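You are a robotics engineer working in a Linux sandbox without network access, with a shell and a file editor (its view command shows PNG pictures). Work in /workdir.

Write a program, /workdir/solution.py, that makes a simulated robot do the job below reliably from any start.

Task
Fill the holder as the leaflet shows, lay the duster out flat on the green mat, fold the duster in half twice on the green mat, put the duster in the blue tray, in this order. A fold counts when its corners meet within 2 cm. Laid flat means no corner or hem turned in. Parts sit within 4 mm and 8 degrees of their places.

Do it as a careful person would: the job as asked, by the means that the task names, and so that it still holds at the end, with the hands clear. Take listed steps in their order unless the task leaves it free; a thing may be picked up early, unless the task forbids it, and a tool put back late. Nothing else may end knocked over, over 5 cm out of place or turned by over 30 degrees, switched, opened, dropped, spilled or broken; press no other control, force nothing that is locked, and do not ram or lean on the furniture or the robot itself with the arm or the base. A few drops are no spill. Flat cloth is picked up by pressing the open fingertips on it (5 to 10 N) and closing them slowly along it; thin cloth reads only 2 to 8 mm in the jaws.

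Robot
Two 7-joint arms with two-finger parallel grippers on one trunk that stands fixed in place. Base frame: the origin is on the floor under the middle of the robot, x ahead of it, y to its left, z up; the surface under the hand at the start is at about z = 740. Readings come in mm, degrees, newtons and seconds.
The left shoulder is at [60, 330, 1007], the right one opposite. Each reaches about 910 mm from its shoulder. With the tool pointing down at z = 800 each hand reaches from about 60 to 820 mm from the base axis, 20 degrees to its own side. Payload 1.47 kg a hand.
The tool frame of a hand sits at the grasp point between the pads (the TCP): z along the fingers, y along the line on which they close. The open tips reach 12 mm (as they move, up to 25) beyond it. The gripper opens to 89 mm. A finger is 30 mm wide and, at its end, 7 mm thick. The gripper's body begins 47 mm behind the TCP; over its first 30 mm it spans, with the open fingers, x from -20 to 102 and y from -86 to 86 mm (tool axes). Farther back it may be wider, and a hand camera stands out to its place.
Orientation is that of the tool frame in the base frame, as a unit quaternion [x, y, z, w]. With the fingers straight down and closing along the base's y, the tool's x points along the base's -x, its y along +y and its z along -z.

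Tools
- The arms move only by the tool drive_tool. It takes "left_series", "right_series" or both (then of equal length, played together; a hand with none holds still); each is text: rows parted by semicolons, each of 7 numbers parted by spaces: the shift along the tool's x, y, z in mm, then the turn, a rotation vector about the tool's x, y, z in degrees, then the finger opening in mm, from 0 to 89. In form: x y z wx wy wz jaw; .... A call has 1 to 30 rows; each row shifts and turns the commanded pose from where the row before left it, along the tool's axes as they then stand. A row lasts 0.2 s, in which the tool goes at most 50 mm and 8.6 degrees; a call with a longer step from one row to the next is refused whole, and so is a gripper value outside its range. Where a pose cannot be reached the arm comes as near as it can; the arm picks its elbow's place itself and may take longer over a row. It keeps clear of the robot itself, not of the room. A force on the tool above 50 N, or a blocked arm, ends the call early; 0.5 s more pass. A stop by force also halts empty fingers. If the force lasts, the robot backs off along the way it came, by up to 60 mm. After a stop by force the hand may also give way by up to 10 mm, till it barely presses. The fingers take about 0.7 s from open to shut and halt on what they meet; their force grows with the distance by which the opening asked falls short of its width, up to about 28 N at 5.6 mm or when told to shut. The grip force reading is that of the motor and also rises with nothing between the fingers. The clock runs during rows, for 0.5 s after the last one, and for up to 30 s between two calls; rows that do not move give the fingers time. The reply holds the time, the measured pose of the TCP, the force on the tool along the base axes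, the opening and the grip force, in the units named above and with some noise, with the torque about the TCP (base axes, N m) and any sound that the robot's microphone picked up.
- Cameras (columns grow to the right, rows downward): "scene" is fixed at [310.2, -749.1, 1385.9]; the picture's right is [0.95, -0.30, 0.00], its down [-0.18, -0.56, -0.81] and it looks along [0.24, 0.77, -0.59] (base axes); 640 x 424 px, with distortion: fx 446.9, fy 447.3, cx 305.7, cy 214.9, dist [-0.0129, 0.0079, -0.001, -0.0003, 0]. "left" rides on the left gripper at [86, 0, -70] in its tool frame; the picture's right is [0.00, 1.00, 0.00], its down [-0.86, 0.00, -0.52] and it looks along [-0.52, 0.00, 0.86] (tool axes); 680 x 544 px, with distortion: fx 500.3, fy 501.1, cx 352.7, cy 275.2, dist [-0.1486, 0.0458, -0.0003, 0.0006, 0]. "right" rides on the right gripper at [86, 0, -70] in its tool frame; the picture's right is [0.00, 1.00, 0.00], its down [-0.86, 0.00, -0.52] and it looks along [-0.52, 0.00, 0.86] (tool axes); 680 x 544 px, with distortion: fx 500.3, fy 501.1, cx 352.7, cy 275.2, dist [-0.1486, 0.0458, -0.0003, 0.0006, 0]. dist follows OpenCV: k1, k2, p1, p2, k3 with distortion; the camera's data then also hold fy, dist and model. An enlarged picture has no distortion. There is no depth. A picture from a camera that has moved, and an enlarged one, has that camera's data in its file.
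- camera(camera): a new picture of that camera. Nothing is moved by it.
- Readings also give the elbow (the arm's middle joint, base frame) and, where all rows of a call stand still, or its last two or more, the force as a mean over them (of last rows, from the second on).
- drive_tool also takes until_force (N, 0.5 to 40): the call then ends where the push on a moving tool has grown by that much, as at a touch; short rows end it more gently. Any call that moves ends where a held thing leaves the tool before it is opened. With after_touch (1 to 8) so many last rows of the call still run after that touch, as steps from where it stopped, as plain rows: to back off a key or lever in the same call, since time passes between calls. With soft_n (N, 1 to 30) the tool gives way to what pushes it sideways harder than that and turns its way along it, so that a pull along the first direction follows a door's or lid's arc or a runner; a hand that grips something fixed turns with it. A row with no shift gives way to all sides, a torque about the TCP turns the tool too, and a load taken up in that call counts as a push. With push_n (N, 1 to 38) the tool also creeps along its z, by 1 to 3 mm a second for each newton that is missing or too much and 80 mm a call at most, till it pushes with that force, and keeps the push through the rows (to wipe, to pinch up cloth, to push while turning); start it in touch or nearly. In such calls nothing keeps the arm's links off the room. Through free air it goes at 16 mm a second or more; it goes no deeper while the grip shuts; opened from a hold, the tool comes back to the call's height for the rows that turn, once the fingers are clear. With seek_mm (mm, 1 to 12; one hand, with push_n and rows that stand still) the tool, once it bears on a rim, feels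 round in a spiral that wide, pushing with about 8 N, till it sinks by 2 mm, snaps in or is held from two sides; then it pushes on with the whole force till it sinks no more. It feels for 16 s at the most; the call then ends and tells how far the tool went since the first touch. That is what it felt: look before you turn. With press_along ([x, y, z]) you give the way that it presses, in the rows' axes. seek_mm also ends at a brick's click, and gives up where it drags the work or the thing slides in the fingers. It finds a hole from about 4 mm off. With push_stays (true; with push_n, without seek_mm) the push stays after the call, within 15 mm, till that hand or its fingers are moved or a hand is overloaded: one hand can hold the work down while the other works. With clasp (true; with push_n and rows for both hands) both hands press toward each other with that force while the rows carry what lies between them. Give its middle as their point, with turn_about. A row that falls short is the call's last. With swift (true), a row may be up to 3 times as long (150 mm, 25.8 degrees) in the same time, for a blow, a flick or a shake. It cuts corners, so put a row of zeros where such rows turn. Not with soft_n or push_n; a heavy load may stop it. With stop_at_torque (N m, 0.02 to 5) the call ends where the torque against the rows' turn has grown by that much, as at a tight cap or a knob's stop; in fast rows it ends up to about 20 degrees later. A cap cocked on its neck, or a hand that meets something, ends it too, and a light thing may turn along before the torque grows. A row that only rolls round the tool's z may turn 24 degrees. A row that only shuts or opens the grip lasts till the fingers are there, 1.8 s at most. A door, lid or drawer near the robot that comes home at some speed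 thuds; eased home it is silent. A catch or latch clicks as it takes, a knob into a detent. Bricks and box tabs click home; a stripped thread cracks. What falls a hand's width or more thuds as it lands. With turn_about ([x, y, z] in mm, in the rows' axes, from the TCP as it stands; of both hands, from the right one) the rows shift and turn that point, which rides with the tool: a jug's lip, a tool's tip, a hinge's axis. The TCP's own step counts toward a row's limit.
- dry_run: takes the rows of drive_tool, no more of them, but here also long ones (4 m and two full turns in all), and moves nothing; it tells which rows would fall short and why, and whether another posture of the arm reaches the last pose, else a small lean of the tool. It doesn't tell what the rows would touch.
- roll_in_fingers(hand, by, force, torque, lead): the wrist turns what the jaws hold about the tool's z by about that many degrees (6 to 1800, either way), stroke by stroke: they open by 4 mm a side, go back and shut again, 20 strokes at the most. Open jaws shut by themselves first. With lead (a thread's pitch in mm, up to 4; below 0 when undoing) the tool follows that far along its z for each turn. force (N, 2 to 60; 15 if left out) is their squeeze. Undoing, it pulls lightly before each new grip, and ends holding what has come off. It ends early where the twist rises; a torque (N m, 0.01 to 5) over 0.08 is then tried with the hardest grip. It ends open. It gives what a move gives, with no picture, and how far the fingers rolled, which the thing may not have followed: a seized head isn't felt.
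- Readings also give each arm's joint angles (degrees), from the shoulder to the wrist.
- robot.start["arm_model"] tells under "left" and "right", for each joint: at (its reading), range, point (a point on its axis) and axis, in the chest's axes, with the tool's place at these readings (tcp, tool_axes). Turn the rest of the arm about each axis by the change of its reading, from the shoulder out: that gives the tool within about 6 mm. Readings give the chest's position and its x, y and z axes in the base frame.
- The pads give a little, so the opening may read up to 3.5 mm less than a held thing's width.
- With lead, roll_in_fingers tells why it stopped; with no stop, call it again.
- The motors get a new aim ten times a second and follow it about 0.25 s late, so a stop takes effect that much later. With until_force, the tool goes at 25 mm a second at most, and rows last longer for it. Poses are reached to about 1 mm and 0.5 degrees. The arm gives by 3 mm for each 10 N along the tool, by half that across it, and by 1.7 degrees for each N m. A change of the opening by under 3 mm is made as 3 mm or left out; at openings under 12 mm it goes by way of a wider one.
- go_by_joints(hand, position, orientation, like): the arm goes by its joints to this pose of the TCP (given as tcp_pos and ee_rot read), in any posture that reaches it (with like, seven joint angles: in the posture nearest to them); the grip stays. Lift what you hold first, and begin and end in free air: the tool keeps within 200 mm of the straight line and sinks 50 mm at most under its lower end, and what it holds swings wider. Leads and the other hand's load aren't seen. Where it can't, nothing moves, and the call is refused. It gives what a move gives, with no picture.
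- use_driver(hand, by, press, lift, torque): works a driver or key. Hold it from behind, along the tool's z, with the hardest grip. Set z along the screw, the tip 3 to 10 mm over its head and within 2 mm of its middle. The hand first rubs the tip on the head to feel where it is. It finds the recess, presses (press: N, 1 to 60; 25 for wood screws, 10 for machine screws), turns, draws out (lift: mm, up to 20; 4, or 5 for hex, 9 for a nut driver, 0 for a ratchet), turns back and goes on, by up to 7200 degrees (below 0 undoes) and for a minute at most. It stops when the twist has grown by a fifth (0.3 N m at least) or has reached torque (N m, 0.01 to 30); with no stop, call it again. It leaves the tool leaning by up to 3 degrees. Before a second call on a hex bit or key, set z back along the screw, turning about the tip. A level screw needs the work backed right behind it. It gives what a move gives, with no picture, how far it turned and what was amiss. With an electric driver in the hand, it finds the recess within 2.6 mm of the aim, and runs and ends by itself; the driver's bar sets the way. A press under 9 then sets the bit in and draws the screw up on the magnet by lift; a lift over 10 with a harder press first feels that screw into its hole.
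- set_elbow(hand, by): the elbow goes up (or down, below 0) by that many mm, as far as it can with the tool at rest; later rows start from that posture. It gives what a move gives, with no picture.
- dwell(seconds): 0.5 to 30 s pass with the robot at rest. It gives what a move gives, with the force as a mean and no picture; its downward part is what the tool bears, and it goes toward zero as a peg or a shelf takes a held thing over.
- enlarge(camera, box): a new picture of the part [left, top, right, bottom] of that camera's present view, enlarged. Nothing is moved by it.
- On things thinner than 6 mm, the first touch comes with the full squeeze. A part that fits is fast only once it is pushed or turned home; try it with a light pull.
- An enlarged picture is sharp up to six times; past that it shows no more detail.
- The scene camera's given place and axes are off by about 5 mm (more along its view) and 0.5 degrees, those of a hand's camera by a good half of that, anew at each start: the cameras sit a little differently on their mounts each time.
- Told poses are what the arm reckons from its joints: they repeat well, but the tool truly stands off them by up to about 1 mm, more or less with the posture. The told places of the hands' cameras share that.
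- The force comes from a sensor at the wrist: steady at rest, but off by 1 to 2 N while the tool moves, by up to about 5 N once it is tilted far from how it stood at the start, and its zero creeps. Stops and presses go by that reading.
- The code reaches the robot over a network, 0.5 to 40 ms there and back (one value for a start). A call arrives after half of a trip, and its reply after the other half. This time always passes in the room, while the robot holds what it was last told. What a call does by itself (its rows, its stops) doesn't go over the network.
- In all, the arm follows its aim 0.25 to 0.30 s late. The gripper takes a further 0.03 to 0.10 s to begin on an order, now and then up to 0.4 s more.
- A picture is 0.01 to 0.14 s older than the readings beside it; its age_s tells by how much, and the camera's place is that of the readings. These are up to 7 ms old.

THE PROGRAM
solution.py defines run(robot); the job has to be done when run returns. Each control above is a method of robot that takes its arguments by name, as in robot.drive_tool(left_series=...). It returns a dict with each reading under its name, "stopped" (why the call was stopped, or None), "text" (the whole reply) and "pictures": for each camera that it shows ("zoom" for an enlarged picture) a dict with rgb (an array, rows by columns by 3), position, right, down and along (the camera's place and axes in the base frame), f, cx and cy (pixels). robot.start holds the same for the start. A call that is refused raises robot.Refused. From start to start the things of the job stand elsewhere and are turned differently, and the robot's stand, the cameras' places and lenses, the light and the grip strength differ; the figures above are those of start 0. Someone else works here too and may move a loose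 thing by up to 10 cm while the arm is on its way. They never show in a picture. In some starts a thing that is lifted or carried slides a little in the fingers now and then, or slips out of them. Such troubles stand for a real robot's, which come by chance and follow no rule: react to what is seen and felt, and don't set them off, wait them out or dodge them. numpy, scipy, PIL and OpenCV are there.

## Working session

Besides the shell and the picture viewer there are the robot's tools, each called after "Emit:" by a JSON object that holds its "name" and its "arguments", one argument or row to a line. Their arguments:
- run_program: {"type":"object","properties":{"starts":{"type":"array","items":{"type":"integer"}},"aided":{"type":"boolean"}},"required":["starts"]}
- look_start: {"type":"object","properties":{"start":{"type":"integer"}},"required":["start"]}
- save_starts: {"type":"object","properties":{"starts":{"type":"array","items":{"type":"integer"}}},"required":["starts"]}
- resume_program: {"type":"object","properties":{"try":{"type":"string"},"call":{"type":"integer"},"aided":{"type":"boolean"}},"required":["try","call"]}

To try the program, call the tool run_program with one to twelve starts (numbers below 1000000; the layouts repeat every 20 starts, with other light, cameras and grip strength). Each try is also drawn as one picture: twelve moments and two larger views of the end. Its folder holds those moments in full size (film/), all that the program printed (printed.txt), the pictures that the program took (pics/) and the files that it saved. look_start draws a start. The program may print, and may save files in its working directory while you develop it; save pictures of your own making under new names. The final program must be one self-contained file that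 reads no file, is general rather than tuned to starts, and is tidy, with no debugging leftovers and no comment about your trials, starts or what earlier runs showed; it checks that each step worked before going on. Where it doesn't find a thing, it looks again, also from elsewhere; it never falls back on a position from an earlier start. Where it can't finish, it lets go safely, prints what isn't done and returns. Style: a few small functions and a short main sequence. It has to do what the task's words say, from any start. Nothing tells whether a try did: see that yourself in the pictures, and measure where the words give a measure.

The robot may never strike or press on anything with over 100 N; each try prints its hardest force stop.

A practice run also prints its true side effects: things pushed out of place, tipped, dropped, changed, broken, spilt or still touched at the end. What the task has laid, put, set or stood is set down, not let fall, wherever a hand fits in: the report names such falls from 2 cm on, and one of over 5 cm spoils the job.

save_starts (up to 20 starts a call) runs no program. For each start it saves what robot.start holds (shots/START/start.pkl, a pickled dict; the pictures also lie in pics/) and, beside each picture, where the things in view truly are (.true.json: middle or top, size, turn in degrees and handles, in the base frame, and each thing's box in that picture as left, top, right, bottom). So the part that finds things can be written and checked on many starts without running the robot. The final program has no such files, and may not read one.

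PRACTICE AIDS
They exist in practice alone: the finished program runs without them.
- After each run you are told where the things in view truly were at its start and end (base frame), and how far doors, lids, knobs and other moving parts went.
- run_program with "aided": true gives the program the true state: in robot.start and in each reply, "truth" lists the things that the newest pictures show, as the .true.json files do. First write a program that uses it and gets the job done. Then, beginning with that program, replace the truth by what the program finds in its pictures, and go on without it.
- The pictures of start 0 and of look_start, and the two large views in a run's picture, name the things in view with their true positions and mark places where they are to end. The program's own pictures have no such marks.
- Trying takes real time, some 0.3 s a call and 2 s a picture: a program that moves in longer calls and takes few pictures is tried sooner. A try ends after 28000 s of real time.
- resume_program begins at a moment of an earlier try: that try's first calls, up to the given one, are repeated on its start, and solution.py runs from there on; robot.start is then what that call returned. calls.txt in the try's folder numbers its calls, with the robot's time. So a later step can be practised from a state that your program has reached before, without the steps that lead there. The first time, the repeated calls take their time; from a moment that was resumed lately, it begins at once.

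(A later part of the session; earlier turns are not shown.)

```bash
cd /workdir && cat src/5_cloth.py
```

```text
# ---------------------------------------------------------------- seeing the duster

DUSTER = 268
CLOTH_Z = 746.0
Corner = namedtuple("Corner", "tip inward angle sides")
Cloth = namedtuple("Cloth", "outline centre area corners frame whole")


def outline_corners(outline):
    """The pointed places of a closed outline that runs anticlockwise in steps of 1 mm."""
    before, after = np.roll(outline, 22, axis=0) - outline, np.roll(outline, -22, axis=0) - outline
    angles = (bearing(before) - bearing(after)) % 360
    corners = []
    for k in np.flatnonzero((angles < 128) & (angles == ndimage.minimum_filter1d(angles, 41, mode="wrap"))):
        sides = []
        for way in (1, -1):
            run = outline[(k + way * np.arange(4, 400)) % len(outline)] - outline[k]
            straight = [n for n in range(20, len(run), 6)
                        if np.abs(np.cross(run[:n], unit(run[n]))[:, 2]).max() < 2 + n / 30]
            sides.append(run[max(straight, default=15)])
        corners.append(Corner(outline[k], bearing(after[k]) + angles[k] / 2, angles[k], np.array(sides)))
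    return corners


def frame_of(outline):
    """Where the four edges of a roughly rectangular outline meet: far left, near left, near right, far right."""
    box = cv2.boxPoints(cv2.minAreaRect(outline[:, :2].astype(np.float32)))
    frame = np.c_[box, outline[:4, 2]]
    frame = frame[np.argsort(bearing(frame - frame.mean(axis=0)))]
    frame = np.roll(frame, -np.argmin(unit(edges_of(frame))[:, 0]), axis=0)
    for _ in range(3):
        normals = np.cross(unit(edges_of(frame)), UP)[:, :2]
        for k, corner in enumerate(frame):
            distances = length(outline - corner)
            nearby = outline[distances < distances.min() + 55, :2]
            both = normals[[k - 1, k]]
            corner[:2] = np.linalg.lstsq(both, (nearby @ both.T).max(axis=0), rcond=None)[0]
    return frame


def edges_of(frame):
    return np.roll(frame, -1, axis=0) - frame


def see_cloth(picture, table):
    """The duster's outline on the table as one picture shows it, or None."""
    points = grid(picture.on_level(picture.eye + picture.axes[2], CLOTH_Z), 450, 1)
    pixels = picture.pixels(points)
    shown = picture.clear.copy()
    holder = [corners_of(table.holder._replace(size=np.add(HOLDER_SIZE, 6))) - depth * UP for depth in (0, 28)]
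    solids = [np.vstack(holder)] + [np.vstack([table.hole(part) + ring(UP, 12) * (part.radius + 6) + level * UP
                                               for level in (0, part.height - 12)]) for part in PARTS]
    for solid in solids:
        cv2.fillConvexPoly(shown, cv2.convexHull(picture.pixels(solid).astype(np.int32)), 0)
    mask = ndimage.binary_opening(sample(picture.colours["yellow"] * shown, pixels) > 0.5)
    contours, _ = cv2.findContours(mask.T.astype(np.uint8), cv2.RETR_EXTERNAL, cv2.CHAIN_APPROX_NONE)
    contour = max(contours, key=cv2.contourArea, default=None)
    if contour is None or cv2.contourArea(contour) < 2500:
        return None
    cells = tuple(contour[::1 if cv2.contourArea(contour, True) > 0 else -1, 0].T)
    hidden = ndimage.binary_dilation(sample(picture.clear, pixels) < 0.5, iterations=3, border_value=1)[cells]
    rim = ndimage.gaussian_filter1d(points[cells], 1.2, axis=0, mode="wrap")
    along = np.r_[0, np.cumsum(length(np.diff(rim, axis=0)))]
    outline = np.stack([np.interp(np.arange(along[-1]), along, column) for column in rim.T], axis=1)
    corners = [corner for corner in outline_corners(outline)
               if length(rim[hidden] - corner.tip).min(initial=99) > 12 and corner.tip[0] > table.near_edge()]
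    moments = cv2.moments(contour)
    centre = points[0, 0] + [moments["m10"] / moments["m00"], moments["m01"] / moments["m00"], 0]
    return Cloth(outline, centre, moments["m00"], corners, frame_of(outline), hidden.sum() < 10)


def look_at_cloth(arms, table):
    """Look down on the whole duster, from as many places as it takes."""
    arms.untwist()
    elsewhere = iter(table.mat.centre + [x, y, 0] for x, y in product((0, -150, 200), (0, 280, -280)))
    for height in (470,) + (560,) * 8:
        aim = table.duster
        hand = "left" if aim[1] > 0 else "right"
        eye = at_height(aim, TABLE_Z + height) - [0.12 * height, 0, 0]
        arms.travel_alone(hand, view_pose(hand, eye), jaw=OPEN, settle=1)
        cloth = see_cloth(arms.look(hand), table)
        table.duster = cloth.centre if cloth else next(elsewhere)
        if cloth and (cloth.whole or height > 500 and length(aim - cloth.centre) < 15):
            return cloth
    raise Unfinished("the duster was not found")


def dents(cloth):
    """How much is missing from the outline at each corner of its frame."""
    return length(cloth.outline - cloth.frame[:, None]).min(axis=1)


def fullness(cloth):
    """The outline's area as a share of the square on its two longest edges."""
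    return cloth.area / np.sort(length(edges_of(cloth.frame)))[2:].prod()


def lies_open(cloth):
    return cloth.area > 0.75 * DUSTER ** 2 and fullness(cloth) > 0.88


# ---------------------------------------------------------------- handling the duster

PINCH = 36
LEANS = [(lean, 0) for lean in (0, -12, 12, -24, 24, -36, 36)]
TILTS = sorted(product((0, -15, 15, -35, 35), repeat=2), key=lambda tilt: np.hypot(*tilt))


def fingertips(pose):
    return pose[:3] + tool_axes(pose)[:, 2] * tip_reach(0)


def tip_pose(place, *angles):
    """The pose with the shut fingertips over a place and their lowest corner at its height."""
    return pose_with([0, 0, tip_reach(0)], place + UP * (np.abs(tool_axes(angles)[2, :2]) @ [15, 7]), *angles)


def easy_pose(hand, place, yaw, obstacles, tilts=TILTS, jaw=PINCH):
    """The cost and the pose of the most upright way to bring the fingertips to a place."""
    best = (np.inf, None)
    for tilt in tilts:
        pose = tip_pose(place, yaw, *tilt)
        cost = 0.7 * np.hypot(*tilt) + strain(hand, pose)
        if cost < best[0]:
            best = min(best, (cost + crowding(pose, jaw, obstacles), pose), key=lambda option: option[0])
    return best


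def jostle(left, right):
    """A cost for hands that come near each other."""
    points = np.vstack([box_points(box, 45) for box in gripper_boxes(PINCH)[8:]])
    return 4 * max(0, 45 - clearance(left, PINCH, right[:3] + points @ tool_axes(right).T))


def turn_cost(hand, poses):
    """A cost for a hand that would have to turn the long way round between poses."""
    yaws = [easy_yaw(hand, pose) + wrap(pose[3] - easy_yaw(hand, pose)) for pose in poses]
    return 200 * (np.abs(np.diff(yaws)) > 180).sum()


def holds_cloth(arms, hands):
    return all(arms.opening(hand) > 0.6 for hand in hands)


def press_on(arms, poses, above, jaw, force):
    """Set the fingertips down on the cloth; tell whether the hands got there."""
    overs = {hand: shifted(poses[hand], above * UP) if hand in poses else arms.rest_pose(hand) for hand in SIDE}
    if not arms.travel(overs, 900, jaw=jaw):
        return False
    arms.move({hand: shifted(pose, -16 * UP) for hand, pose in poses.items()}, speed=25, until_force=3)
    arms.drive({hand: [[0] * 6 + [jaw]] * 5 for hand in poses}, push_n=force)
    return True


def slide_fingers(arms, drifts, jaw, force):
    """Open or shut the pressing fingers slowly, while each hand drifts by a given shift."""
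    rows = {}
    for hand, drift in drifts.items():
        widths = np.linspace(arms.jaws[hand], jaw, int(abs(arms.jaws[hand] - jaw) / 4.4) + 1)
        step = drift @ tool_axes(arms.pose(hand))[:, 1] / (len(widths) - 1)
        rows[hand] = [[0, step, tip_reach(a) - tip_reach(b), 0, 0, 0, b] for a, b in zip(widths, widths[1:])]
        rows[hand].append([0] * 6 + [jaw])
        arms.jaws[hand] = jaw
    arms.drive(rows, push_n=force)


def pinch(arms, poses, inwards, above, jaw=PINCH):
    """Press the open fingertips on the cloth and close them inward; tell whether every hand holds some."""
    if not press_on(arms, poses, above, jaw, 7):
        return False
    slide_fingers(arms, {hand: inwards[hand] * 0.47 * jaw for hand in poses}, 0, 7)
    arms.move({hand: shifted(arms.pose(hand), 15 * UP + 9 * inwards[hand]) for hand in poses}, speed=60)
    return holds_cloth(arms, poses)


def carry_down(arms, paths, speed):
    """Follow paths that end on the table, on to their end even if the cloth slips from a hand."""
    if not arms.move(paths, speed=speed) and "left the tool" in (arms.state["stopped"] or ""):
        arms.move({hand: path[-1] for hand, path in paths.items()}, speed=speed)


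def release(arms, hands, onward=0 * UP, jaw=24, stroke=0):
    """Open the leading finger, smooth the pinched edge onward with the other one, and rise."""
    rows = {}
    for hand in hands:
        axes = tool_axes(arms.pose(hand))
        ahead = np.sign(onward @ axes[:, 1]) * axes[:, 1] * (jaw - arms.opening(hand)) / 8
        step = (ahead + UP * max(0, -2 * ahead[2])) @ axes
        rows[hand] = [[*step, 0, 0, 0, width] for width in np.linspace(arms.opening(hand), jaw, 5)[1:]]
    arms.drive(rows)
    arms.shift(hands, onward * stroke, speed=50, jaw=jaw)
    arms.shift(hands, 60 * UP, speed=100)


# ---------------------------------------------------------------- laying the duster flat

def laying_place(table):
    """The middle of the free square, as much on the mat as can be, where the duster is to lie."""
    edge = box_points(((-DUSTER / 2, DUSTER / 2),) * 2 + ((0, 0),), 15)
    shifts = grid(np.zeros(3), 90, 5).reshape(-1, 3)
    places = table.mat.centre + shifts
    holder, tray = (outside(flat, places[:, None] + edge).min(axis=1) for flat in (table.holder, table.tray))
    off_mat = np.maximum(np.abs(shifts) - (MAT_SIZE[0] - DUSTER) / 2 + 5, 0)
    cost = (0.2 * length(shifts) + off_mat.sum(axis=1) + 4 * np.maximum(off_mat[:, 0] - 12, 0)
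            + 0.5 * np.maximum(65 - holder, 0) + 6 * np.maximum(14 - holder, 0)
            + 0.5 * np.maximum(40 - tray, 0) + 4 * np.maximum(16 - tray, 0))
    return at_height(places[np.argmin(cost)], CLOTH_Z)


def drag_out(arms, table, corner):
    """Lift the duster by one corner and trail it across the mat."""
    obstacles, place = table.obstacles(), laying_place(table)
    inward = heading(corner.inward)
    plans = []
    for (hand, side), flip, turn in product(SIDE.items(), (0, 180), (0, -30, 30)):
        cost, grasp = easy_pose(hand, corner.tip + 14 * inward, corner.inward + flip + turn, obstacles, LEANS)
        way = [at_height(corner.tip, 960)] + [place + [-20, side * y, z] for y, z in ((-130, 330), (110, 40), (130, 25))]
        costs, path = zip(*(easy_pose(hand, point, 180, obstacles) for point in way))
        plans.append((cost + max(costs) + abs(turn) / 3 - 10 * side, hand, grasp, path))
    cost, hand, grasp, path = min(plans, key=lambda plan: plan[0])
    if cost > 170:
        return False
    if pinch(arms, {hand: grasp}, {hand: inward}, 50):
        carry_down(arms, {hand: [shifted(grasp, 130 * UP), *path]}, 130)
        table.duster = place
    release(arms, [hand])
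    return True


def plan_spread(table, corners):
    """The cost, the grasps, their inward directions and the later yaws of the best way to take two corners."""
    obstacles, place = table.obstacles(), laying_place(table)
    plans = []
    for pair in permutations(corners):
        apart = pair[0].tip - pair[1].tip
        if apart[1] < -0.2 * length(apart):
            continue
        options = []
        for (hand, side), corner in zip(SIDE.items(), pair):
            options.append([])
            line = bearing(-side * apart)
            point = corner.tip + 8 * heading(corner.inward) + 9 * heading(line)
            for flip, turn in product((0, 180), (0, -25, 25, -50, 50)):
                taking, grasp = easy_pose(hand, point, line + flip + turn, obstacles, LEANS)
                putting, end = easy_pose(hand, place + [100, side * 120, 0], flip + turn - side * 90, obstacles)
                options[-1].append((taking + putting + abs(turn) / 2 + turn_cost(hand, [grasp, end]), grasp, end))
        for left, right in product(*(sorted(option, key=lambda entry: entry[0])[:4] for option in options)):
            cost = left[0] + right[0] + jostle(left[1], right[1]) + jostle(left[2], right[2])
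            details = (left[1], right[1]), [heading(corner.inward) for corner in pair], (left[2][3], right[2][3])
            plans.append((cost, *(dict(zip(SIDE, both)) for both in details)))
    return min(plans, key=lambda plan: plan[0])


def plan_landing(table, yaws, width):
    """The poses, a width apart at the far side of the laying place, in which to let go of the hem."""
    obstacles, place = table.obstacles(), laying_place(table)
    ahead = DUSTER / 2 - (18 if width < 1.05 * DUSTER else 55)
    plans = []
    for back, aside in product((0, 12, 25, 50, 90), (0, -15, 15, -40, 40, 90)):
        ends = {hand: easy_pose(hand, place + [ahead - back + 28, aside + side * width / 2, 0], yaws[hand], obstacles)
                for hand, side in SIDE.items()}
        cost = sum(end[0] + crowding(shifted(end[1], [-28, 0, 0]), 0, obstacles) for end in ends.values())
        cost += 3 * back + 1.5 * abs(aside) + jostle(ends["left"][1], ends["right"][1])
        plans.append((cost, {hand: shifted(end[1], [-28, 0, 0]) for hand, end in ends.items()}))
    return min(plans, key=lambda plan: plan[0])[1]


def span(arms):
    return length(fingertips(arms.pose("left")) - fingertips(arms.pose("right")))


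def part_hands(arms, by, **options):
    return arms.move({hand: shifted(arms.pose(hand), [0, side * by / 2, 0]) for hand, side in SIDE.items()}, **options)


def spread(arms, table, corners):
    """Lift the duster by two places on its hem, pull it taut and trail it onto the mat; tell whether that was tried."""
    cost, grasps, inwards, yaws = plan_spread(table, corners)
    if cost > 190:
        return False
    obstacles, place = table.obstacles(), laying_place(table)

    def abreast(x, z, width):
        return {hand: easy_pose(hand, place + [x, side * width / 2, z], yaws[hand], obstacles)[1]
                for hand, side in SIDE.items()}

    if not pinch(arms, grasps, inwards, 35):
        release(arms, SIDE)
        return True
    arms.shift(SIDE, 130 * UP, speed=130)
    arms.move(abreast(-DUSTER / 2 - 50, DUSTER + 20, span(arms) - 6), speed=130, settle=2)
    if holds_cloth(arms, SIDE):
        part_hands(arms, 1.45 * DUSTER - span(arms), speed=9, until_force=2)
        part_hands(arms, -4)
    starts, ends = abreast(-DUSTER / 2 - 35, DUSTER - 30, span(arms)), plan_landing(table, yaws, span(arms))
    carry_down(arms, {hand: [starts[hand], shifted(ends[hand], [-40, 0, 25]), ends[hand]] for hand in SIDE}, 110)
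    release(arms, SIDE, heading(0), 28, 18)
    table.duster = place
    return True


def hem_beside(cloth, corner, distance):
    """A point on the straighter hem, at a distance from a corner."""
    way = 1 if length(corner.sides[0]) > length(corner.sides[1]) else -1
    k = np.argmin(length(cloth.outline - corner.tip)) + way * distance
    before, point, after = cloth.outline[np.add(k, [-10, 0, 10]) % len(cloth.outline)]
    return Corner(point, bearing(after - before) + 90, 180, np.zeros((2, 3)))


def sharpness(corner):
    """How much a pointed place looks like one of the duster's own corners, from 0 to 1."""
    return ramp(corner.angle, 125, 95) * 0.9 + 0.1


def pair_choices(cloth):
    """Pairs of places to spread the duster by, each with its promise."""
    for a, b in combinations(cloth.corners, 2):
        apart = length(a.tip - b.tip) / DUSTER
        hem = max((a.sides @ unit(b.tip - a.tip)).max(), (b.sides @ unit(a.tip - b.tip)).max()) / DUSTER
        promise = sharpness(a) * sharpness(b)
        if apart > 1.12:
            a, b = sorted((a, b), key=lambda corner: corner.angle)
            yield 0.3 * promise, (a, hem_beside(cloth, b, 90))
        elif apart > 0.55:
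            likely = (0.25 + 0.4 * ramp(apart, 0.65, 0.9) + 0.35 * min(hem, 1)) * (1 - 0.6 * ramp(apart, 1.05, 1.12))
            yield promise * likely, (a, b)


def open_out(arms, table, cloth, chance):
    """One go at opening the duster, by two likely corners or else by one."""
    choices = sorted(pair_choices(cloth), key=lambda choice: -choice[0] * chance.uniform(0.75, 1))
    corners = sorted(cloth.corners, key=lambda corner: corner.angle - 0.3 * length(corner.tip - cloth.centre)
                     + chance.uniform(0, 25))
    if not (any(spread(arms, table, pair) for promise, pair in choices if promise > 0.12)
            or any(drag_out(arms, table, corner) for corner in corners)):
        raise Unfinished("the duster lies where no hand can take it")


def smooth_corner(arms, table, cloth, corner, dent):
    """Hold the duster down with one finger while the other one wipes a corner outward."""
    inside, obstacles = min(2 * dent + 32, 80), table.obstacles()
    jaw = inside + 8
    plans = []
    for hand, flip, turn in product(SIDE, (-90, 90), (0, -20, 20, -35, 35)):
        start = corner + unit(cloth.centre - corner) * inside
        outward = heading(bearing(corner - start) + turn)
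        cost, end = easy_pose(hand, corner + outward * (jaw / 2 - inside), bearing(outward) + flip, obstacles, LEANS[:3], jaw)
        plans.append((cost + abs(turn) / 2, hand, shifted(end, -outward * jaw / 2), outward))
    cost, hand, start, outward = min(plans, key=lambda plan: plan[0])
    if cost < 100 and press_on(arms, {hand: start}, 25, 0, 3):
        slide_fingers(arms, {hand: outward * jaw / 2}, jaw, 3)
        arms.shift([hand], 60 * UP, speed=100)


def lay_flat(arms, table, chance):
    """Spread the duster on the mat till it lies with no corner or hem turned in; give how it lies."""
    smoothed = False
    for _ in range(24):
        cloth = look_at_cloth(arms, table)
        laid = lies_open(cloth) and length(cloth.centre - laying_place(table)) < 40
        if laid and dents(cloth).max() < 10 and fullness(cloth) > 0.92:
            return cloth
        smoothed = laid and not smoothed
        if smoothed:
            for corner in cloth.frame[dents(cloth) > 7]:
                smooth_corner(arms, table, cloth, corner)
        else:
            open_out(arms, table, cloth, chance)
    raise Unfinished("the duster would not lie flat")


# ---------------------------------------------------------------- folding the duster and putting it away

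TUNE = dict(jaw1=36, jaw2=64, jaw3=66, shift1=0, shift2=0)


def plan_lift(hand, point, across, goal, onward, jaw, obstacles, tip=0):
    """The cost, grasp and end pose of the best way to pinch a ridge and bring it to a goal, turning across to onward."""
    plans = []
    for flip in (-90, 90):
        tilts = [(lean, np.sign(flip) * tip) for lean, _ in LEANS]
        taking, grasp = easy_pose(hand, point, bearing(across) + flip, obstacles, tilts, jaw)
        putting, end = easy_pose(hand, goal, bearing(onward) + flip, obstacles, [(grasp[4], 0)])
        plans.append((taking + putting + abs(grasp[4]) + turn_cost(hand, [grasp, end]), hand, grasp, end))
    return min(plans, key=lambda plan: plan[0])


def lift_and_lay(arms, plans, jaw, hanging, onward, inward=0 * UP):
    """Pinch a ridge, lift it till the rest hangs free, and trail it down; tell whether it was held all the way."""
    grasps = {hand: grasp for _, hand, grasp, _ in plans}
    if not pinch(arms, grasps, dict.fromkeys(grasps, inward), 25, jaw):
        release(arms, grasps)
        return False
    paths = {hand: [shifted(grasp, UP * (hanging + 25) + inward * hanging / 2),
                    shifted(end, UP * (hanging + 25) - onward * (hanging + 60)),
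                    shifted(end, UP * 25 - onward * 40), end] for _, hand, grasp, end in plans}
    carry_down(arms, paths, 80)
    held = holds_cloth(arms, grasps)
    release(arms, grasps, onward, 30, 6)
    return held


def fold_first(arms, table, cloth):
    """Lift the duster by both ends of its middle line and lay it down halved."""
    middles, obstacles = (cloth.frame + edges_of(cloth.frame) / 2)[[0, 2]], table.obstacles()
    line, jaw = middles[0] - middles[1], TUNE["jaw1"]
    across, half = unit(np.cross(line, UP)), length(edges_of(cloth.frame))[[0, 2]].mean() / 2
    goal = laying_place(table) + [half / 2 - jaw / 2, 0, 3]
    plans = [plan_lift(hand, middle - side * 16 * unit(line) + TUNE["shift1"] * across, across,
                       goal + [0, side * (length(line) / 2 - 16), 0], heading(0), jaw, obstacles)
             for (hand, side), middle in zip(SIDE.items(), middles)]
    return max(plan[0] for plan in plans) < 170 and lift_and_lay(arms, plans, jaw, half - jaw / 2, heading(0))


def fold_second(arms, table, cloth):
    """Lift the halved duster by its middle and lay it down quartered, with the fold to the right."""
    edges, obstacles = edges_of(cloth.frame), table.obstacles()
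    long, jaw, onward = (edges[1] - edges[3]) / 2, TUNE["jaw2"], heading(-90)
    goal = laying_place(table) + onward * (length(long) / 4 - jaw / 2) + 7 * UP
    plan = min((plan_lift(hand, cloth.frame.mean(axis=0) + TUNE["shift2"] * unit(long), unit(long), goal, onward, jaw, obstacles)
                for hand in SIDE), key=lambda plan: plan[0])
    return plan[0] < 170 and lift_and_lay(arms, [plan], jaw, (length(long) - jaw) / 2, onward)


def put_away(arms, table, cloth):
    """Lift the folded duster by its fold and trail it over the rim into the tray."""
    middles, obstacles = cloth.frame + edges_of(cloth.frame) / 2, table.obstacles()
    outward, size, jaw = np.cross(unit(edges_of(cloth.frame)[2]), UP), length(middles[2] - middles[0]), TUNE["jaw3"]
    hanging, onward = size - jaw + 10, heading((table.tray.yaw + 45) % 90 - 135)
    goal = at_height(table.tray.centre, CLOTH_Z + 9) + onward * (hanging - size / 2 + 5)
    plan = min((plan_lift(hand, middles[2] - outward * (jaw / 2 - 10), outward, goal, onward, jaw, obstacles, 6)
                for hand in SIDE), key=lambda plan: plan[0])
    table.duster = table.tray.centre
    return plan[0] < 170 and lift_and_lay(arms, [plan], jaw, hanging, onward, -outward)
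```

```bash
cd /workdir && cat src/dev.py src/x.py src/y.py build.sh sm.py z.sh ov.py sub.py
```

```text
# ================================================================ DEV HOOKS
import pickle, time, builtins, functools
np.set_printoptions(suppress=True, linewidth=250, precision=1)
class Dev:
    t0 = time.time(); truth = {}; n = 0; clock = 0; calls = 0; arms = None
def fmt(v):
    if isinstance(v, Picture): return 'pic%d' % v.n
    if isinstance(v, Part): return v.name
    if isinstance(v, (float, np.floating)): return '%.2f' % v
    if isinstance(v, np.ndarray): return str(np.round(v, 2 if np.abs(v).max(initial=0) <= 1 else 1).tolist()).replace(' ', '') if v.size < 20 else 'arr%s' % (v.shape,)
    if isinstance(v, (tuple, list)): return '(' + ' '.join(fmt(x) for x in v[:8]) + ')'
    if isinstance(v, dict): return '{' + ' '.join(fmt(k) + ':' + fmt(x) for k, x in v.items()) + '}'
    return str(v) if isinstance(v, (str, int, bool, np.bool_, np.integer, type(None))) else '.'
def log(*a):
    with open('log.txt', 'a') as f: builtins.print('%4.0f %5.1f #%d' % (time.time() - Dev.t0, Dev.clock, Dev.calls), *[fmt(x) for x in a], file=f)
class Spy:
    def __init__(s, r):
        s.r = r; s.start = r.start; s.Refused = r.Refused
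        for t in r.start.get('truth', []): Dev.truth[t['name']] = t
    def __getattr__(s, name):
        def call(**kw):
            r = getattr(s.r, name)(**kw); Dev.calls += 1
            Dev.clock = r.get('clock', Dev.clock)
            for t in r.get('truth', []): Dev.truth[t['name']] = t
            if name == 'camera': Dev.shot = r['pictures'][kw['camera']]
            if name == 'drive_tool':
                extra = {k: str(v)[:110] for k, v in r.items() if k not in ('stopped', 'text', 'clock', 'truth', 'pictures') and not k.startswith(('stopped', 'left_', 'right_', 'chest', 'left joints', 'right joints'))}
                for h in SIDE:
                    if h + '_series' in kw:
                        y, p, ro = Rotation.from_matrix(Rotation.from_quat(r[h + '_ee_rot']).as_matrix() * [-1, 1, -1]).as_euler('ZYX', degrees=True)
                        log('  mv', h[0], np.array([*r[h + '_tcp_pos'], y, -p, ro]), 'F', np.array(r[h + '_force']), 'w', r[h + '_opening'], 'q', np.round(r[h + '_joint angles']).astype(int), *[k for k in kw if 'series' not in k])
                st = r['stopped'] or ''
                if 'as much as was asked' in st: log('  mv touch')
                elif st: log('  STOP', st[:200])
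                if extra: log('  NOTE', *[k[:5] + v[v.find(': '):][:70] for k, v in extra.items()])
            return r
        return call
_look = Arms.look
def look(self, hand):
    p = _look(self, hand); Dev.n += 1; p.n = Dev.n
    shot = dict(Dev.shot); shot['rgb'] = cv2.imencode('.jpg', shot['rgb'][:, :, ::-1], [cv2.IMWRITE_JPEG_QUALITY, 97, cv2.IMWRITE_JPEG_SAMPLING_FACTOR, cv2.IMWRITE_JPEG_SAMPLING_FACTOR_444])[1]
    with open('pics.pkl', 'ab') as f: pickle.dump(dict(n=p.n, hand=hand, shot=shot, white=self.white[hand], pose=self.pose(hand), jaw=self.opening(hand), truth=dict(Dev.truth), clock=Dev.clock), f)
    return p
Arms.look = look
def trace(*names):
    for name in names:
        owner, _, attr = name.rpartition('.')
        f = getattr(globals()[owner], attr) if owner else globals().get(name)
        if f is None: continue
        def g(*a, _f=f, _n=attr, **k):
            r = _f(*a, **k); log(_n, *[x for x in a if not isinstance(x, (Arms, Table))], '->', r); return r
        if owner: setattr(globals()[owner], attr, g)
        else: globals()[name] = g
def snap(arms, centre, half=200):
    if not hasattr(Dev, 'sc'): Dev.sc = arms.robot.start.get('pictures', {}).get('scene') or arms.robot.camera(camera='scene')['pictures']['scene']
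    c = Dev.sc
    q = np.array([c['right'], c['down'], c['along']]) @ (np.array(centre) - c['position'])
    u, v, k = c['cx'] + c['f'] * q[0] / q[2], c['cy'] + c['f'] * q[1] / q[2], half * c['f'] / q[2]
    try: arms.robot.enlarge(camera='scene', box=[int(max(0, u - 1.5 * k)), int(max(0, v - k)), int(min(640, u + 1.5 * k)), int(min(424, v + k))])
    except arms.robot.Refused: pass
def true_cloth(tag=''):
    d = Dev.truth.get('duster')
    if not d: return
    c = np.array(d['own_corners'])
    log('TRUE', tag, c.astype(int), 'open', d['lies_open'], 'top', d['top_z'], 'sides', length(c - np.roll(c, -1, 0)).round().astype(int))
    return c
trace('fit_flat', 'take', 'see_held', 'see_hole', 'insert', 'seat', 'turn_up', 'check_holder', 'Table.see_holder', 'Table.see_part', 'pinch', 'plan_spread')
def act(name):
    f = globals()[name]
    def g(arms, *a, **k):
        n = Dev.calls; log('>>', name); r = f(arms, *a, **k)
        log('ACT' if Dev.calls > n else 'skip', name, r); return r
    globals()[name] = g
for name in ('spread', 'drag_out', 'smooth_corner', 'fold_first', 'fold_second', 'put_away'): act(name)
_lac = look_at_cloth
def look_at_cloth(arms, table, *a, **k):
    cloth = _lac(arms, table, *a, **k); own = true_cloth()
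    log('SEEN p%d' % Dev.n, 'area', cloth.area / DUSTER ** 2, 'full', fullness(cloth), 'dents', dents(cloth).round().astype(int), 'edges', length(edges_of(cloth.frame)).round().astype(int), 'frame', cloth.frame[:, :2].round().astype(int))
    return cloth
_rel = release
def release(arms, hands, *a, **k):
    log('HELD', [arms.opening(h) for h in hands], int(span(arms)) if len(hands) == 2 else '')
    return _rel(arms, hands, *a, **k)
def closeup(arms, table, cloth, points):
    hand = 'left' if arms.pose('left')[2] > arms.pose('right')[2] else 'right'
    p = Picture(Dev.shot, arms.white[hand], arms.pose(hand), 89); px = p.pixels(np.array(points))
    lo, hi = np.maximum(px.min(0) - 25, 0).astype(int), np.minimum(px.max(0) + 25, [679, 543]).astype(int)
    try: arms.robot.enlarge(camera=hand, box=[*lo.tolist(), *hi.tolist()])
    except arms.robot.Refused: pass
def see(arms, table):
    cloth = look_at_cloth(arms, table); closeup(arms, table, cloth, cloth.frame); return cloth
def resumed(robot):
    arms = Arms(Spy(robot)); t = Table(); arms.robot.camera(camera='scene'); T = Dev.truth
    t.mat = Flat(at_height(T['green mat']['top'], 742), 0, MAT_SIZE)
    t.holder = Flat(at_height(T['wooden holder']['centre'], 768), T['wooden holder']['yaw'], HOLDER_SIZE)
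    t.tray = Flat(at_height(T['blue tray']['centre'], 760), T['blue tray']['yaw'], TRAY_SIZE)
    t.seated = set(PARTS); t.duster = np.array(T['duster']['centre']); log('HOLDER DONE')
    return arms, t
def closeup(arms, table, cloth, points):
    hand = 'left' if arms.pose('left')[2] > arms.pose('right')[2] else 'right'
    p = Picture(Dev.shot, arms.white[hand], arms.pose(hand), 89); px = p.pixels(np.array(points))
    lo, hi = np.maximum(px.min(0) - 25, 0).astype(int), np.minimum(px.max(0) + 25, [679, 543]).astype(int)
    try: arms.robot.enlarge(camera=hand, box=[*lo.tolist(), *hi.tolist()])
    except arms.robot.Refused: pass
def run(robot):
    arms = Arms(Spy(robot)); table = Table()
    try:
        fill_holder(arms, table)
        log('HOLDER DONE')
        table.duster = table.heap.mean(axis=0); table.heap = np.zeros((0, 3))
        rng = np.random.default_rng(abs(int(table.duster[1] * 100)))
        cloth = lay_flat(arms, table, rng); closeup(arms, table, cloth, cloth.frame)
        TUNE.update(rise=float(rng.choice([-6, 4])), extra=float(rng.choice([2, 8]))); log('ACT', TUNE)
        fold_toward(arms, table, cloth)
        cloth = look_at_cloth(arms, table); closeup(arms, table, cloth, cloth.frame)
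        TUNE.update(rise=float(rng.choice([-6, 4])), extra=float(rng.choice([8, 14]))); log('ACT', TUNE)
        _, onward = fold_across(arms, table, cloth)
        cloth = look_at_cloth(arms, table); closeup(arms, table, cloth, cloth.frame)
        put_away(arms, table, cloth, onward)
        cloth = look_at_cloth(arms, table); closeup(arms, table, cloth, cloth.frame)
    except Exception:
        import traceback; log(traceback.format_exc())
    log('DONE')
_cd = carry_down
def carry_down(arms, paths, speed):
    arms.move({h: p[:1] for h, p in paths.items()}, speed=speed); h = list(paths)[-1]
    arms.robot.enlarge(camera=h, box=[130, 120, 570, 450]); true_cloth('hang')
    _cd(arms, {h: p[1:] for h, p in paths.items()}, speed)
def run(robot):
    try:
        arms, table = resumed(robot)
        cloth = see(arms, table)
        for c, d in zip(cloth.frame, dents(cloth)): smooth_corner(arms, table, cloth, c, d)
        cloth = see(arms, table)
        for step in (fold_first, fold_second, put_away):
            step(arms, table, cloth); cloth = see(arms, table)
    except Exception:
        import traceback; log(traceback.format_exc())
    log('DONE')
#!/bin/bash
cd /workdir; cat src/[1-9]_*.py src/dev.py src/${1:-x}.py > solution.py && python3 -c "import solution" && date
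import sys, glob, re, json, numpy as np
for d in sorted(sum((glob.glob(f'/workdir/runs/{a}*') for a in sys.argv[1:]), [])):
    L = open(d + '/log.txt').read().split('\n'); k = next((i for i, l in enumerate(L) if 'HOLDER DONE' in l), 0)
    H = '\n'.join(L[:k]); out = [f"\n== {d.split('/')[-1]} holder {' '.join(L[k].split()[:3])} pokes {H.count('press_along')} seats {H.count(' seat ')} ups {H.count('turn_up')} stops {H.count('STOP')} notes {H.count('NOTE')}; end {' '.join(L[-2].split()[:3])}\n"]
    own = None
    for l in L[k + 1:]:
        m = re.match(r' *\d+ +[\d.]+ #(\d+) +(.*)', l)
        if not m:
            if l.strip(): out.append(l[:150] + '\n')
            continue
        n, t = m.groups()
        if t.startswith('TRUE'): own = np.array(json.loads(re.search(r'\[\[.*\]\]', t).group())); op = re.search(r'open (\S+)', t).group(1)
        elif t.startswith('SEEN'):
            w = t.split(); a, full = float(w[3]), float(w[5]); last = next((o for o in out[::-1] if o.startswith('>')), '')
            s = f"#{n} {w[1]} a{w[3][1:]}" + (f"/{op[1:]}" if own is not None else '')
            fr = np.array(json.loads(w[11]))
            if a > 0.75:
                s += f" f{w[5][1:]} d{w[7]} e{w[9]}"
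                if own is not None: s += ' own-frame' + str([(own[np.argmin(np.linalg.norm(own[:, :2] - q, axis=1))] - [*q, 743]).tolist() for q in fr]).replace(' ', '')
            elif 'fold' in last or 'put' in last:
                s += f" d{w[7]} e{w[9]}"
                if own is not None:
                    if 'first' in last:
                        o = own[np.argsort(-own[:, 1])]; prs = [p[np.argsort(p[:, 2])] for p in (o[:2], o[2:])]
                        s += ' GAP' + str([(p[1] - p[0]).tolist() for p in prs]).replace(' ', '')
                    else:
                        o = own[np.argsort(own[:, 2])]; s += ' GAP %.0f ' % np.linalg.norm(own - own[:, None], axis=2).max() + str((o[1:] - o[0]).tolist()).replace(' ', '')
            out.append(s + ' ' + ' '.join(w[12:]) + ('\n' if len(s) > 30 else ''))
        elif t.startswith('ACT'): out.append('>' + t[4:].replace(' True', '').replace(' None', '').replace('.00', '')[:60] + ' ')
        elif t.startswith('HELD'): out.append(re.sub(r'(\.\d)0', r'\1', t[5:]))
        elif t.startswith(('STOP', 'NOTE', 'Trace', 'SAY')): out.append('!' + t[:100] + ' ')
        elif t.startswith('pinch') and t.endswith('False'): out.append('!miss ')
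    print(''.join(out).rstrip())
#!/bin/bash
# z.sh count cols width : summary + zoom sheet of the last run
cd /workdir; d=$(ls -d runs/* | tail -1)
grep -E "TRUE|opening|Err|error|NOTE|STOP|File|ACT|GAP" $d/log.txt | cut -c1-160
python3 mont.py v/a.jpg ${2:-5} ${3:-300} $(ls $d/pics/*zoom.png | tail -${1:-10}); date
import pk, cv2, sys, numpy as np, solution as S, glob
def top(p, half=230, z=746, c=None):
    own = np.array(p.truth['duster']['own_corners']); c = np.array([*p.truth['duster']['centre'][:2], z]) if c is None else c
    px = p.pixels(S.grid(c, half, half / 200)[::-1, ::-1]).astype(np.float32)
    im = cv2.remap(p.raw, px[..., 0], px[..., 1], cv2.INTER_LINEAR)
    for i, q in enumerate(own): cv2.putText(im, str(i), (int(200 - (q[1] - c[1]) * 200 / half) - 6, int(200 - (q[0] - c[0]) * 200 / half) + 6), 0, 0.6, (255, 0, 0), 2)
    return im
def views(run):
    D = pk.load(run); t0 = [float(l.split()[1]) for l in open(f'/workdir/runs/{run}/log.txt') if 'HOLDER DONE' in l] or [0]
    return [d for d in D.values() if d['clock'] > t0[0] and d['pose'][2] > 1000]
if __name__ == '__main__':
    ims = []; cols, width, lo = int(sys.argv[1]), int(sys.argv[2]), int(sys.argv[3])
    for run in sorted(r.split('/')[-1] for a in sys.argv[4:] for r in glob.glob(f'/workdir/runs/{a}*')):
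        for d in views(run)[lo:]:
            im = top(pk.pic(d)); cv2.putText(im, f"{run[9:]} p{d['n']}", (5, 25), 0, 0.9, (255, 255, 255), 2); ims.append(im)
    pk.sheet(ims, cols, width, '/workdir/v/a.jpg')
import re
class F:
    def __init__(s, p): s.p = '/workdir/src/' + p; s.s = open(s.p).read()
    def sub(s, name, new):
        m = re.search(r'^(def|class) %s[(:].*?(?=^\S|\Z)' % name, s.s, re.S | re.M); assert m, name
        s.s = s.s[:m.start()] + (new.strip('\n') + '\n\n\n' if new.strip() else '') + s.s[m.end():]; s.save()
    def rep(s, a, b):
        assert s.s.count(a) == 1, (s.s.count(a), a); s.s = s.s.replace(a, b); s.save()
    def save(s): open(s.p, 'w').write(s.s)
```

```bash
cd /workdir && python3 sm.py 013 | cut -c1-1500; python3 ov.py 8 240 2 013_start63 013_start67; ls runs
```

```text
== 013_start61 holder 163 132.2 #84 pokes 3 seats 5 ups 0 stops 0 notes 0; end 537 296.2 #159
#88 p22 a.25/.25 (3.2 2.8) 289>spread #106 p23 a.47/.46 (2.3 2.1) 214>spread #121 p24 a.95/.92 f.93 d[3,5,5,5] e[267,274,264,249] own-frame[[-7,1,-2],[-4,-2,-1],[-4,-1,0],[-15,-3,14]] 
>{rise:4 extra:2} (2.3 2.1) 239>fold_toward #133 p25 a.50/.49 d[5,3,4,2] e[129,272,141,275] GAP 272 [[7,-270,2],[20,-267,5],[2,2,8]] 
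>{rise:-6 extra:14} (7.6) >fold_across (True [-0.04,1.0,0.0]) #145 p26 a.27/.26 d[3,4,4,5] e[140,143,140,140] GAP 17 [[-1,2,3],[8,10,9],[-7,5,15]] 
(3.9) >put_away #158 p27 a.29/.28 d[3,29,3,5] e[165,148,137,144] GAP 40 [[27,28,4],[24,15,4],[27,28,8]]

== 013_start63 holder 150 125.8 #75 pokes 0 seats 5 ups 0 stops 0 notes 0; end 1776 808.9 #366
#79 p22 a.24/.25 (3.3 3.9) 308>spread #96 p23 a.39/.38 (2.4 3.3) 232>spread #112 p24 a.47/.47 (3.3 3.3) 272>spread #127 p25 a.47/.46 (1.5 3.6) 234>spread #142 p26 a.48/.46 !STOP stopped in row 2 (right hand): the held thing left the tool; the commanded pose is now the meas !miss (3.3 0.0) 211>spread !NOTE left : the arm would meet the other arm; short by 36.0 mm and 0.0 degrees) #154 p27 a.45/.44 !NOTE left : the arm would meet the other arm; short by 18.0 mm and 1.0 degrees) !miss (35.7 35.7) 194>spread #160 p28 a.45/.44 !NOTE left : the arm would meet the other arm; short by 23.0 mm and 1.0 degrees) !miss (35.7 36.0) 205!NOTE left : the arm would meet the other arm; short by 9.0 mm and 0.0 degrees) !NOTE left : the arm would meet the other arm; short by 10.0 mm and 0.0 degrees) >spread #166 p29 a.45/.44 (3.6 2.4) 211>spread #181 p30 a.45/.46 (2.4 2.4) 288>spread #196 p31 a.49/.47 (2.1 3.6) 300>spread #211 p32 a.35/.35 (3.3 2.4) 311>spread #226 p33 a.31/.30 (3.6 3.3) 288>spread #241 p34 a.35/.33 (3.3 3.3) 300>spread #256 p35 a.36/.35 (3.3 2.4) 312>spread #271 p36 a.33/.32 (3.6 2.7) 262>spread #286 p37 a.86/.82 f.82 d[1,10,5,2] e[261,274,232,273] own-frame[[-6,-6,21],[12,-5,20],[0,3,10],[-24,17,10]] 
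(2.1 3.9) 257>spread #301 p38 a.01/.96 f.97 d[4,10,4,11] e[273,272,272,271] own-frame[[1,-3,0],[12,-4,20],[0,2,4],[-14,11,0]] 
>smooth_corner >smooth_corner #307 p39 a.02/.98 f.97 d[5,9,3,12] e[275,276,272,275] own-frame[[0,-2,-2],[11,-6,18],[-2,1,4],[-15,11,0]] 
(2.1 1.5) 236>spread #324 p40 a.01/.94 f.96 d[3,12,3,5] e[271,272,276,272] own-frame[[-7,-2,10],[13,-16,6],[2,-2,2],[1,6,3]] 
>smooth_corner #328 p41 a.02/.96 f.97 d[3,6,2,4] e[273,276,275,273] own-frame[[-7,-1,10],[6,-10,12],[1,-1,2],[1,5,3]] 
>{rise:-6 extra:2} (8.7 2.1) 244>fold_toward #340 p42 a.51/.49 d[4,3,3,4] e[141,273,138,280] GAP 270 [[16,270,3],[7,1,4],[1,266,11]] 
>{rise:4 extra:8} (9.6) >fold_across (True [-0.0,1.0,0.0]) #352 p43 a.27/.26 d[5,4,5,3] e[139,141,141,144] GAP 24 [[-15,-4,6],[-11,-1,6],[-12,-8,19]] 
(7.5) >put_away #365 p44 a.24/.24 d[3,8,4,4] e[140,130,140,132] GAP 24 [[-8,-6,3],[-14,-9,5],[-10,-15,16]]

== 013_start64 holder 5 7.0 #2 pokes 0 seats 0 ups 0 stops 0 notes 0; end 313 248.8 #152
!STOP stopped in row 16 (right hand): the held thing left the tool; the commanded pose is now the mea !STOP stopped in row 24 (left hand): the held thing left the tool; the commanded pose is now the meas !Traceback (most recent call last):   File "solution.py", line 1491, in run
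    fill_holder(arms, table)
    ~~~~~~~~~~~^^^^^^^^^^^^^
  File "solution.py", line 952, in fill_holder
    raise Unfinished("a part would not go into its hole")
<run_path>.Unfinished: a part would not go into its hole

== 013_start67 holder 154 125.2 #76 pokes 1 seats 5 ups 0 stops 0 notes 0; end 1937 903.4 #403
#80 p22 a.24/.23 (2.5) >drag_out #92 p23 a.35/.35 (8.4 4.0) 310>spread #107 p24 a.54/.52 !miss (0.0 2.5) 191>spread #117 p25 a.54/.52 (3.1 5.3) 239>spread #134 p26 a.81/.77 f.73 d[6,5,11,1] e[279,272,176,287] own-frame[[-11,-11,16],[1,-7,5],[3,6,-2],[-82,21,5]] 
!miss (1.9 0.0) 226>spread #144 p27 a.80/.76 f.74 d[6,16,9,1] e[273,275,171,284] own-frame[[-10,-11,15],[18,-10,9],[2,4,-2],[-79,25,5]] 
(3.1 3.1) 256>spread #159 p28 a.83/.79 f.75 d[9,14,19,5] e[275,270,179,288] own-frame[[-13,-17,18],[15,-10,9],[-9,16,-2],[-77,29,4]] 
(2.8 3.1) 263>spread #174 p29 a.84/.80 f.76 d[6,14,12,5] e[276,274,180,289] own-frame[[-13,-9,13],[16,-12,9],[-7,11,-2],[-72,30,4]] 
(2.8 2.8) 308>spread #189 p30 a.63/.61 (2.5 1.6) 235>spread #204 p31 a.90/.86 f.88 d[5,25,5,9] e[268,259,276,267] own-frame[[-10,-2,7],[37,-9,10],[2,-5,0],[0,8,8]] 
!miss (0.0 1.9) 200>spread #214 p32 a.90/.86 f.88 d[6,26,4,11] e[270,259,264,271] own-frame[[-11,-2,7],[38,-8,10],[2,-5,0],[-4,14,0]] 
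>smooth_corner >smooth_corner #222 p34 a.90/.86 f.87 d[10,12,5,19] e[274,244,253,272] own-frame[[-14,-13,14],[6,-18,10],[8,-7,2],[-20,10,-2]] 
(2.8 4.0) 283>spread #237 p35 a.69/.66 (2.8 3.1) 301>spread #252 p36 a.57/.55 (3.7 3.1) 281>spread #269 p37 a.44/.42 (2.8 2.5) 315>spread #284 p38 a.35/.35 (3.7 3.7) 258>spread #299 p39 a.36/.35 (3.1 1.9) 241>spread #314 p40 a.49/.48 (3.1 2.5) 271>spread #331 p41 a.41/.41 (1.9 2.8) 223>spread #348 p42 a.94/.89 f.90 d[14,7,4,3] e[270,278,262,264] own-frame[[-2,-22,0],[4,-6,0],[4,-5,7],[-6,-2,9]] 
>smooth_corner #352 p43 a.94/.90 f.90 d[13,7,4,4] e[268,278,262,264] own-frame[[-2,-22,0],[3,-7,0],[3,-5,7],[-6,-2,9]] 
(2.8 1.9) 232>spread #369 p44 a.92/.87 f.92 d[4,7,16,3] e[266,269,262,263] own-frame[[-3,-9,13],[3,-9,6],[18,-5,8],[-5,0,11]] 
>smooth_corner #373 p45 a.01/.96 f.96 d[3,4,17,2] e[266,274,277,271] own-frame[[-5,-6,13],[0,-6,6],[16,0,8],[-2,-4,7]] 
(2.8 1.9) 234>spread #390 p47 a.03/.97 f.97 d[11,5,8,3] e[276,276,275,272] own-frame[[-8,-11,4],[1,-7,3],[4,1,9],[-2,-2,8]] 
(2.8 2.8) 324>spread !Traceback (most recent call last):   File "solution.py", line 1495, in run
    cloth = lay_flat(arms, table, rng); closeup(arms, table, cloth, cloth.frame)
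  File "solution.py", line 1303, in lay_flat
    raise Unfinished("the duster would not lie flat")
<run_path>.Unfinished: the duster would not lie flat

== 013_start70 holder 178 152.3 #90 pokes 4 seats 5 ups 0 stops 0 notes 0; end 1559 890.8 #381
#94 p22 a.27/.26 (3.2) >drag_out #106 p23 a.28/.27 (3.2 3.6) 220>spread #123 p24 a.75/.70 (3.6 2.9) 237>spread #138 p25 a.96/.91 f.91 d[3,9,12,1] e[257,280,258,271] own-frame[[3,-11,18],[11,-4,0],[-5,5,-25],[-5,-3,13]] 
>smooth_corner !NOTE left : joint 1 at its end (1 is at the shoulder); short by 21.0 mm and 3.0  >smooth_corner !NOTE left : joint 1, 6 at its end (1 is at the shoulder); short by 32.0 mm and 1 #145 p26 a.97/.91 f.91 d[3,9,13,1] e[258,281,258,271] own-frame[[3,-8,18],[10,-3,0],[-6,6,-25],[-6,-1,13]] 
(2.0 2.0) 218>spread #162 p27 a.98/.94 f.91 d[6,15,11,11] e[256,282,275,265] own-frame[[-8,-8,10],[4,-11,-39],[7,3,-2],[-23,-1,24]] 
>smooth_corner >smooth_corner >smooth_corner #172 p29 a.94/.92 f.94 d[16,6,11,4] e[266,269,263,257] own-frame[[-15,-16,24],[1,-5,0],[-2,7,8],[-4,-5,17]] 
!miss (0.0 2.0) 211>spread #182 p30 a.95/.93 f.95 d[18,4,13,6] e[265,270,265,258] own-frame[[-14,-18,24],[0,-3,0],[-4,10,8],[-4,-7,11]] 
(2.0 2.9) 233>spread #197 p31 a.97/.92 f.90 d[3,11,5,2] e[275,282,238,276] own-frame[[-3,-6,14],[12,-7,-3],[-5,5,-40],[-3,0,11]] 
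>smooth_corner #203 p32 a.98/.92 f.90 d[4,10,6,2] e[274,282,238,277] own-frame[[-5,-4,14],[9,-6,-3],[-6,8,-40],[-4,2,11]] 
!NOTE right: the arm would meet the other arm; short by 41.0 mm and 4.0 degrees) !miss (35.6 36.0) 210>spread #209 p33 a.97/.92 f.90 d[4,10,6,2] e[274,282,238,276] own-frame[[-5,-4,14],[9,-5,-3],[-6,7,-40],[-4,1,11]] 
>smooth_corner #213 p34 a.98/.92 f.89 d[3,10,6,2] e[275,283,238,277] own-frame[[-5,-5,14],[8,-5,-4],[-6,7,-40],[-4,2,11]] 
(2.0 0.8) 383>spread #231 p36 a.38/.37 (2.0) >drag_out #243 p37 a.34/.33 (2.0 2.0) 201>spread #260 p38 a.75/.73 (2.9 2.0) 244>spread #277 p39 a.95/.90 f.86 d[8,14,10,3] e[267,284,235,279] own-frame[[0,-13,4],[13,-4,-2],[-4,14,-52],[-3,0,4]] 
!miss (0.0 2.0) 234>spread #287 p40 a.95/.90 f.88 d[7,12,9,7] e[266,283,236,276] own-frame[[-1,-11,5],[11,-4,-2],[0,10,-50],[-8,-1,1]] 
!STOP stopped in row 2 (right hand): the held thing left the tool; the commanded pose is now the meas !miss (2.0 0.0) 208>spread #297 p41 a.92/.87 f.87 d[12,18,12,7] e[256,280,242,270] own-frame[[2,-18,2],[19,-4,0],[2,12,-51],[-7,1,2]] 
(3.2 2.0) 230>spread #312 p42 a.93/.89 f.88 d[16,12,9,3] e[264,284,243,268] own-frame[[-3,-21,15],[13,-3,0],[-5,9,-42],[-2,2,6]] 
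(2.0 2.0) 244>spread #327 p43 a.95/.91 f.89 d[4,6,6,2] e[256,277,246,277] own-frame[[-2,-8,5],[1,-1,-27],[-9,1,-39],[-2,-2,5]] 
#329 p44 a.95/.91 f.89 d[4,6,6,2] e[255,277,246,278] own-frame[[-2,-9,5],[0,-2,-27],[-9,1,-39],[-3,-2,5]] 
(1.2 1.6) 245>spread #346 p45 a.86/.83 f.80 d[4,4,3,2] e[229,279,223,274] own-frame[[0,-5,0],[4,-2,-52],[-9,0,-57],[-2,0,3]] 
(2.3 2.0) 228>spread #363 p46 a.88/.86 f.82 d[13,6,3,2] e[242,278,223,277] own-frame[[-9,-8,0],[1,-1,-42],[-4,3,-58],[-2,-1,4]] 
!miss (0.0 0.0) 231>spread #373 p47 a.85/.82 f.80 d[13,2,4,2] e[229,274,220,280] own-frame[[-10,-8,0],[2,1,-51],[-6,1,-58],[-2,-1,5]] 
!miss (2.3 0.0) 230>spread !Traceback (most recent call last):   File "solution.py", line 1495, in run
    cloth = lay_flat(arms, table, rng); closeup(arms, table, cloth, cloth.frame)
  File "solution.py", line 1303, in lay_flat
    raise Unfinished("the duster would not lie flat")
<run_path>.Unfinished: the duster would not lie flat

== 013_start73 holder 180 150.4 #92 pokes 5 seats 5 ups 0 stops 0 notes 0; end 2317 1063.5 #448
#94 p22 a.24/.24 !miss (2.0 0.0) 149>spread #106 p23 a.25/.25 (2.8 3.2) 158>spread #121 p24 a.76/.71 f.74 d[2,8,21,11] e[260,282,246,194] own-frame[[-10,2,6],[2,-7,0],[19,3,0],[-6,22,10]] 
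!miss (0.0 2.8) 209>spread #133 p25 a.75/.70 (3.2 2.8) 242>spread #148 p26 a.95/.88 f.89 d[6,9,9,6] e[244,278,269,276] own-frame[[-18,0,15],[11,-10,10],[5,5,0],[-9,8,14]] 
>smooth_corner >smooth_corner #154 p27 a.98/.90 f.89 d[12,5,7,3] e[247,280,274,280] own-frame[[-22,-2,13],[5,-5,10],[4,4,0],[-12,4,14]] 
(2.8 2.0) 246>spread #169 p28 a.99/.92 f.90 d[4,7,9,1] e[271,281,280,271] own-frame[[-8,-8,13],[6,-5,9],[4,4,0],[-9,4,12]] 
>smooth_corner >smooth_corner #175 p29 a.00/.93 f.92 d[3,5,6,1] e[268,280,280,276] own-frame[[-8,-7,12],[3,-4,9],[2,3,0],[-8,4,12]] 
(2.8 2.4) 243>spread #190 p30 a.91/.83 f.87 d[9,9,4,10] e[241,279,249,269] own-frame[[-41,-1,11],[3,-5,-2],[0,2,0],[-43,17,3]] 
(2.4 2.8) 226>spread #207 p31 a.88/.83 f.89 d[5,12,6,5] e[252,283,241,250] own-frame[[-27,-19,1],[9,-15,11],[3,4,0],[-23,19,23]] 
!STOP stopped in row 21 (right hand): the held thing left the tool; the commanded pose is now the mea (2.0 0.8) 263>spread #222 p32 a.42/.43 (3.2 2.8) 316>spread #239 p33 a.37/.37 (2.8 2.0) 304>spread #254 p34 a.73/.69 (2.8 2.4) 325>spread #269 p35 a.60/.57 (3.2 2.4) 323>spread #284 p36 a.38/.37 (3.2 3.2) 303>spread #301 p37 a.44/.43 (3.2 3.6) 285>spread #318 p38 a.35/.35 (2.8 3.2) 322>spread #333 p39 a.33/.33 (2.4 4.1) 321>spread #350 p40 a.33/.33 (2.4 2.8) 296>spread #367 p41 a.28/.29 (2.4 4.1) 288>spread #386 p42 a.29/.30 (2.8 4.8) 281>spread #403 p43 a.28/.28 (2.4 3.6) 294>spread #420 p44 a.33/.32 (2.8 2.0) 317>spread #435 p45 a.35/.34 (2.8 2.4) 316>spread !Traceback (most recent call last):   File "solution.py", line 1495, in run
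    cloth = lay_flat(arms, table, rng); closeup(arms, table, cloth, cloth.frame)
  File "solution.py", line 1303, in lay_flat
    raise Unfinished("the duster would not lie flat")
<run_path>.Unfinished: the duster would not lie flat
002_start0
003_start0
004_start0
005_start0
005_start1
005_start10
005_start11
005_start2
005_start3
005_start4
005_start5
005_start6
005_start7
005_start8
005_start9
006_start20
006_start21
006_start23
006_start30
006_start33
006_start39
007_start22
007_start24
007_start25
007_start36
007_start37
007_start38
008_start42
008_start44
008_start45
008_start56
008_start57
008_start58
009_start58
010_start58
011_start58
012_start58
013_start61
013_start63
013_start64
013_start67
013_start70
013_start73
014_start73
```

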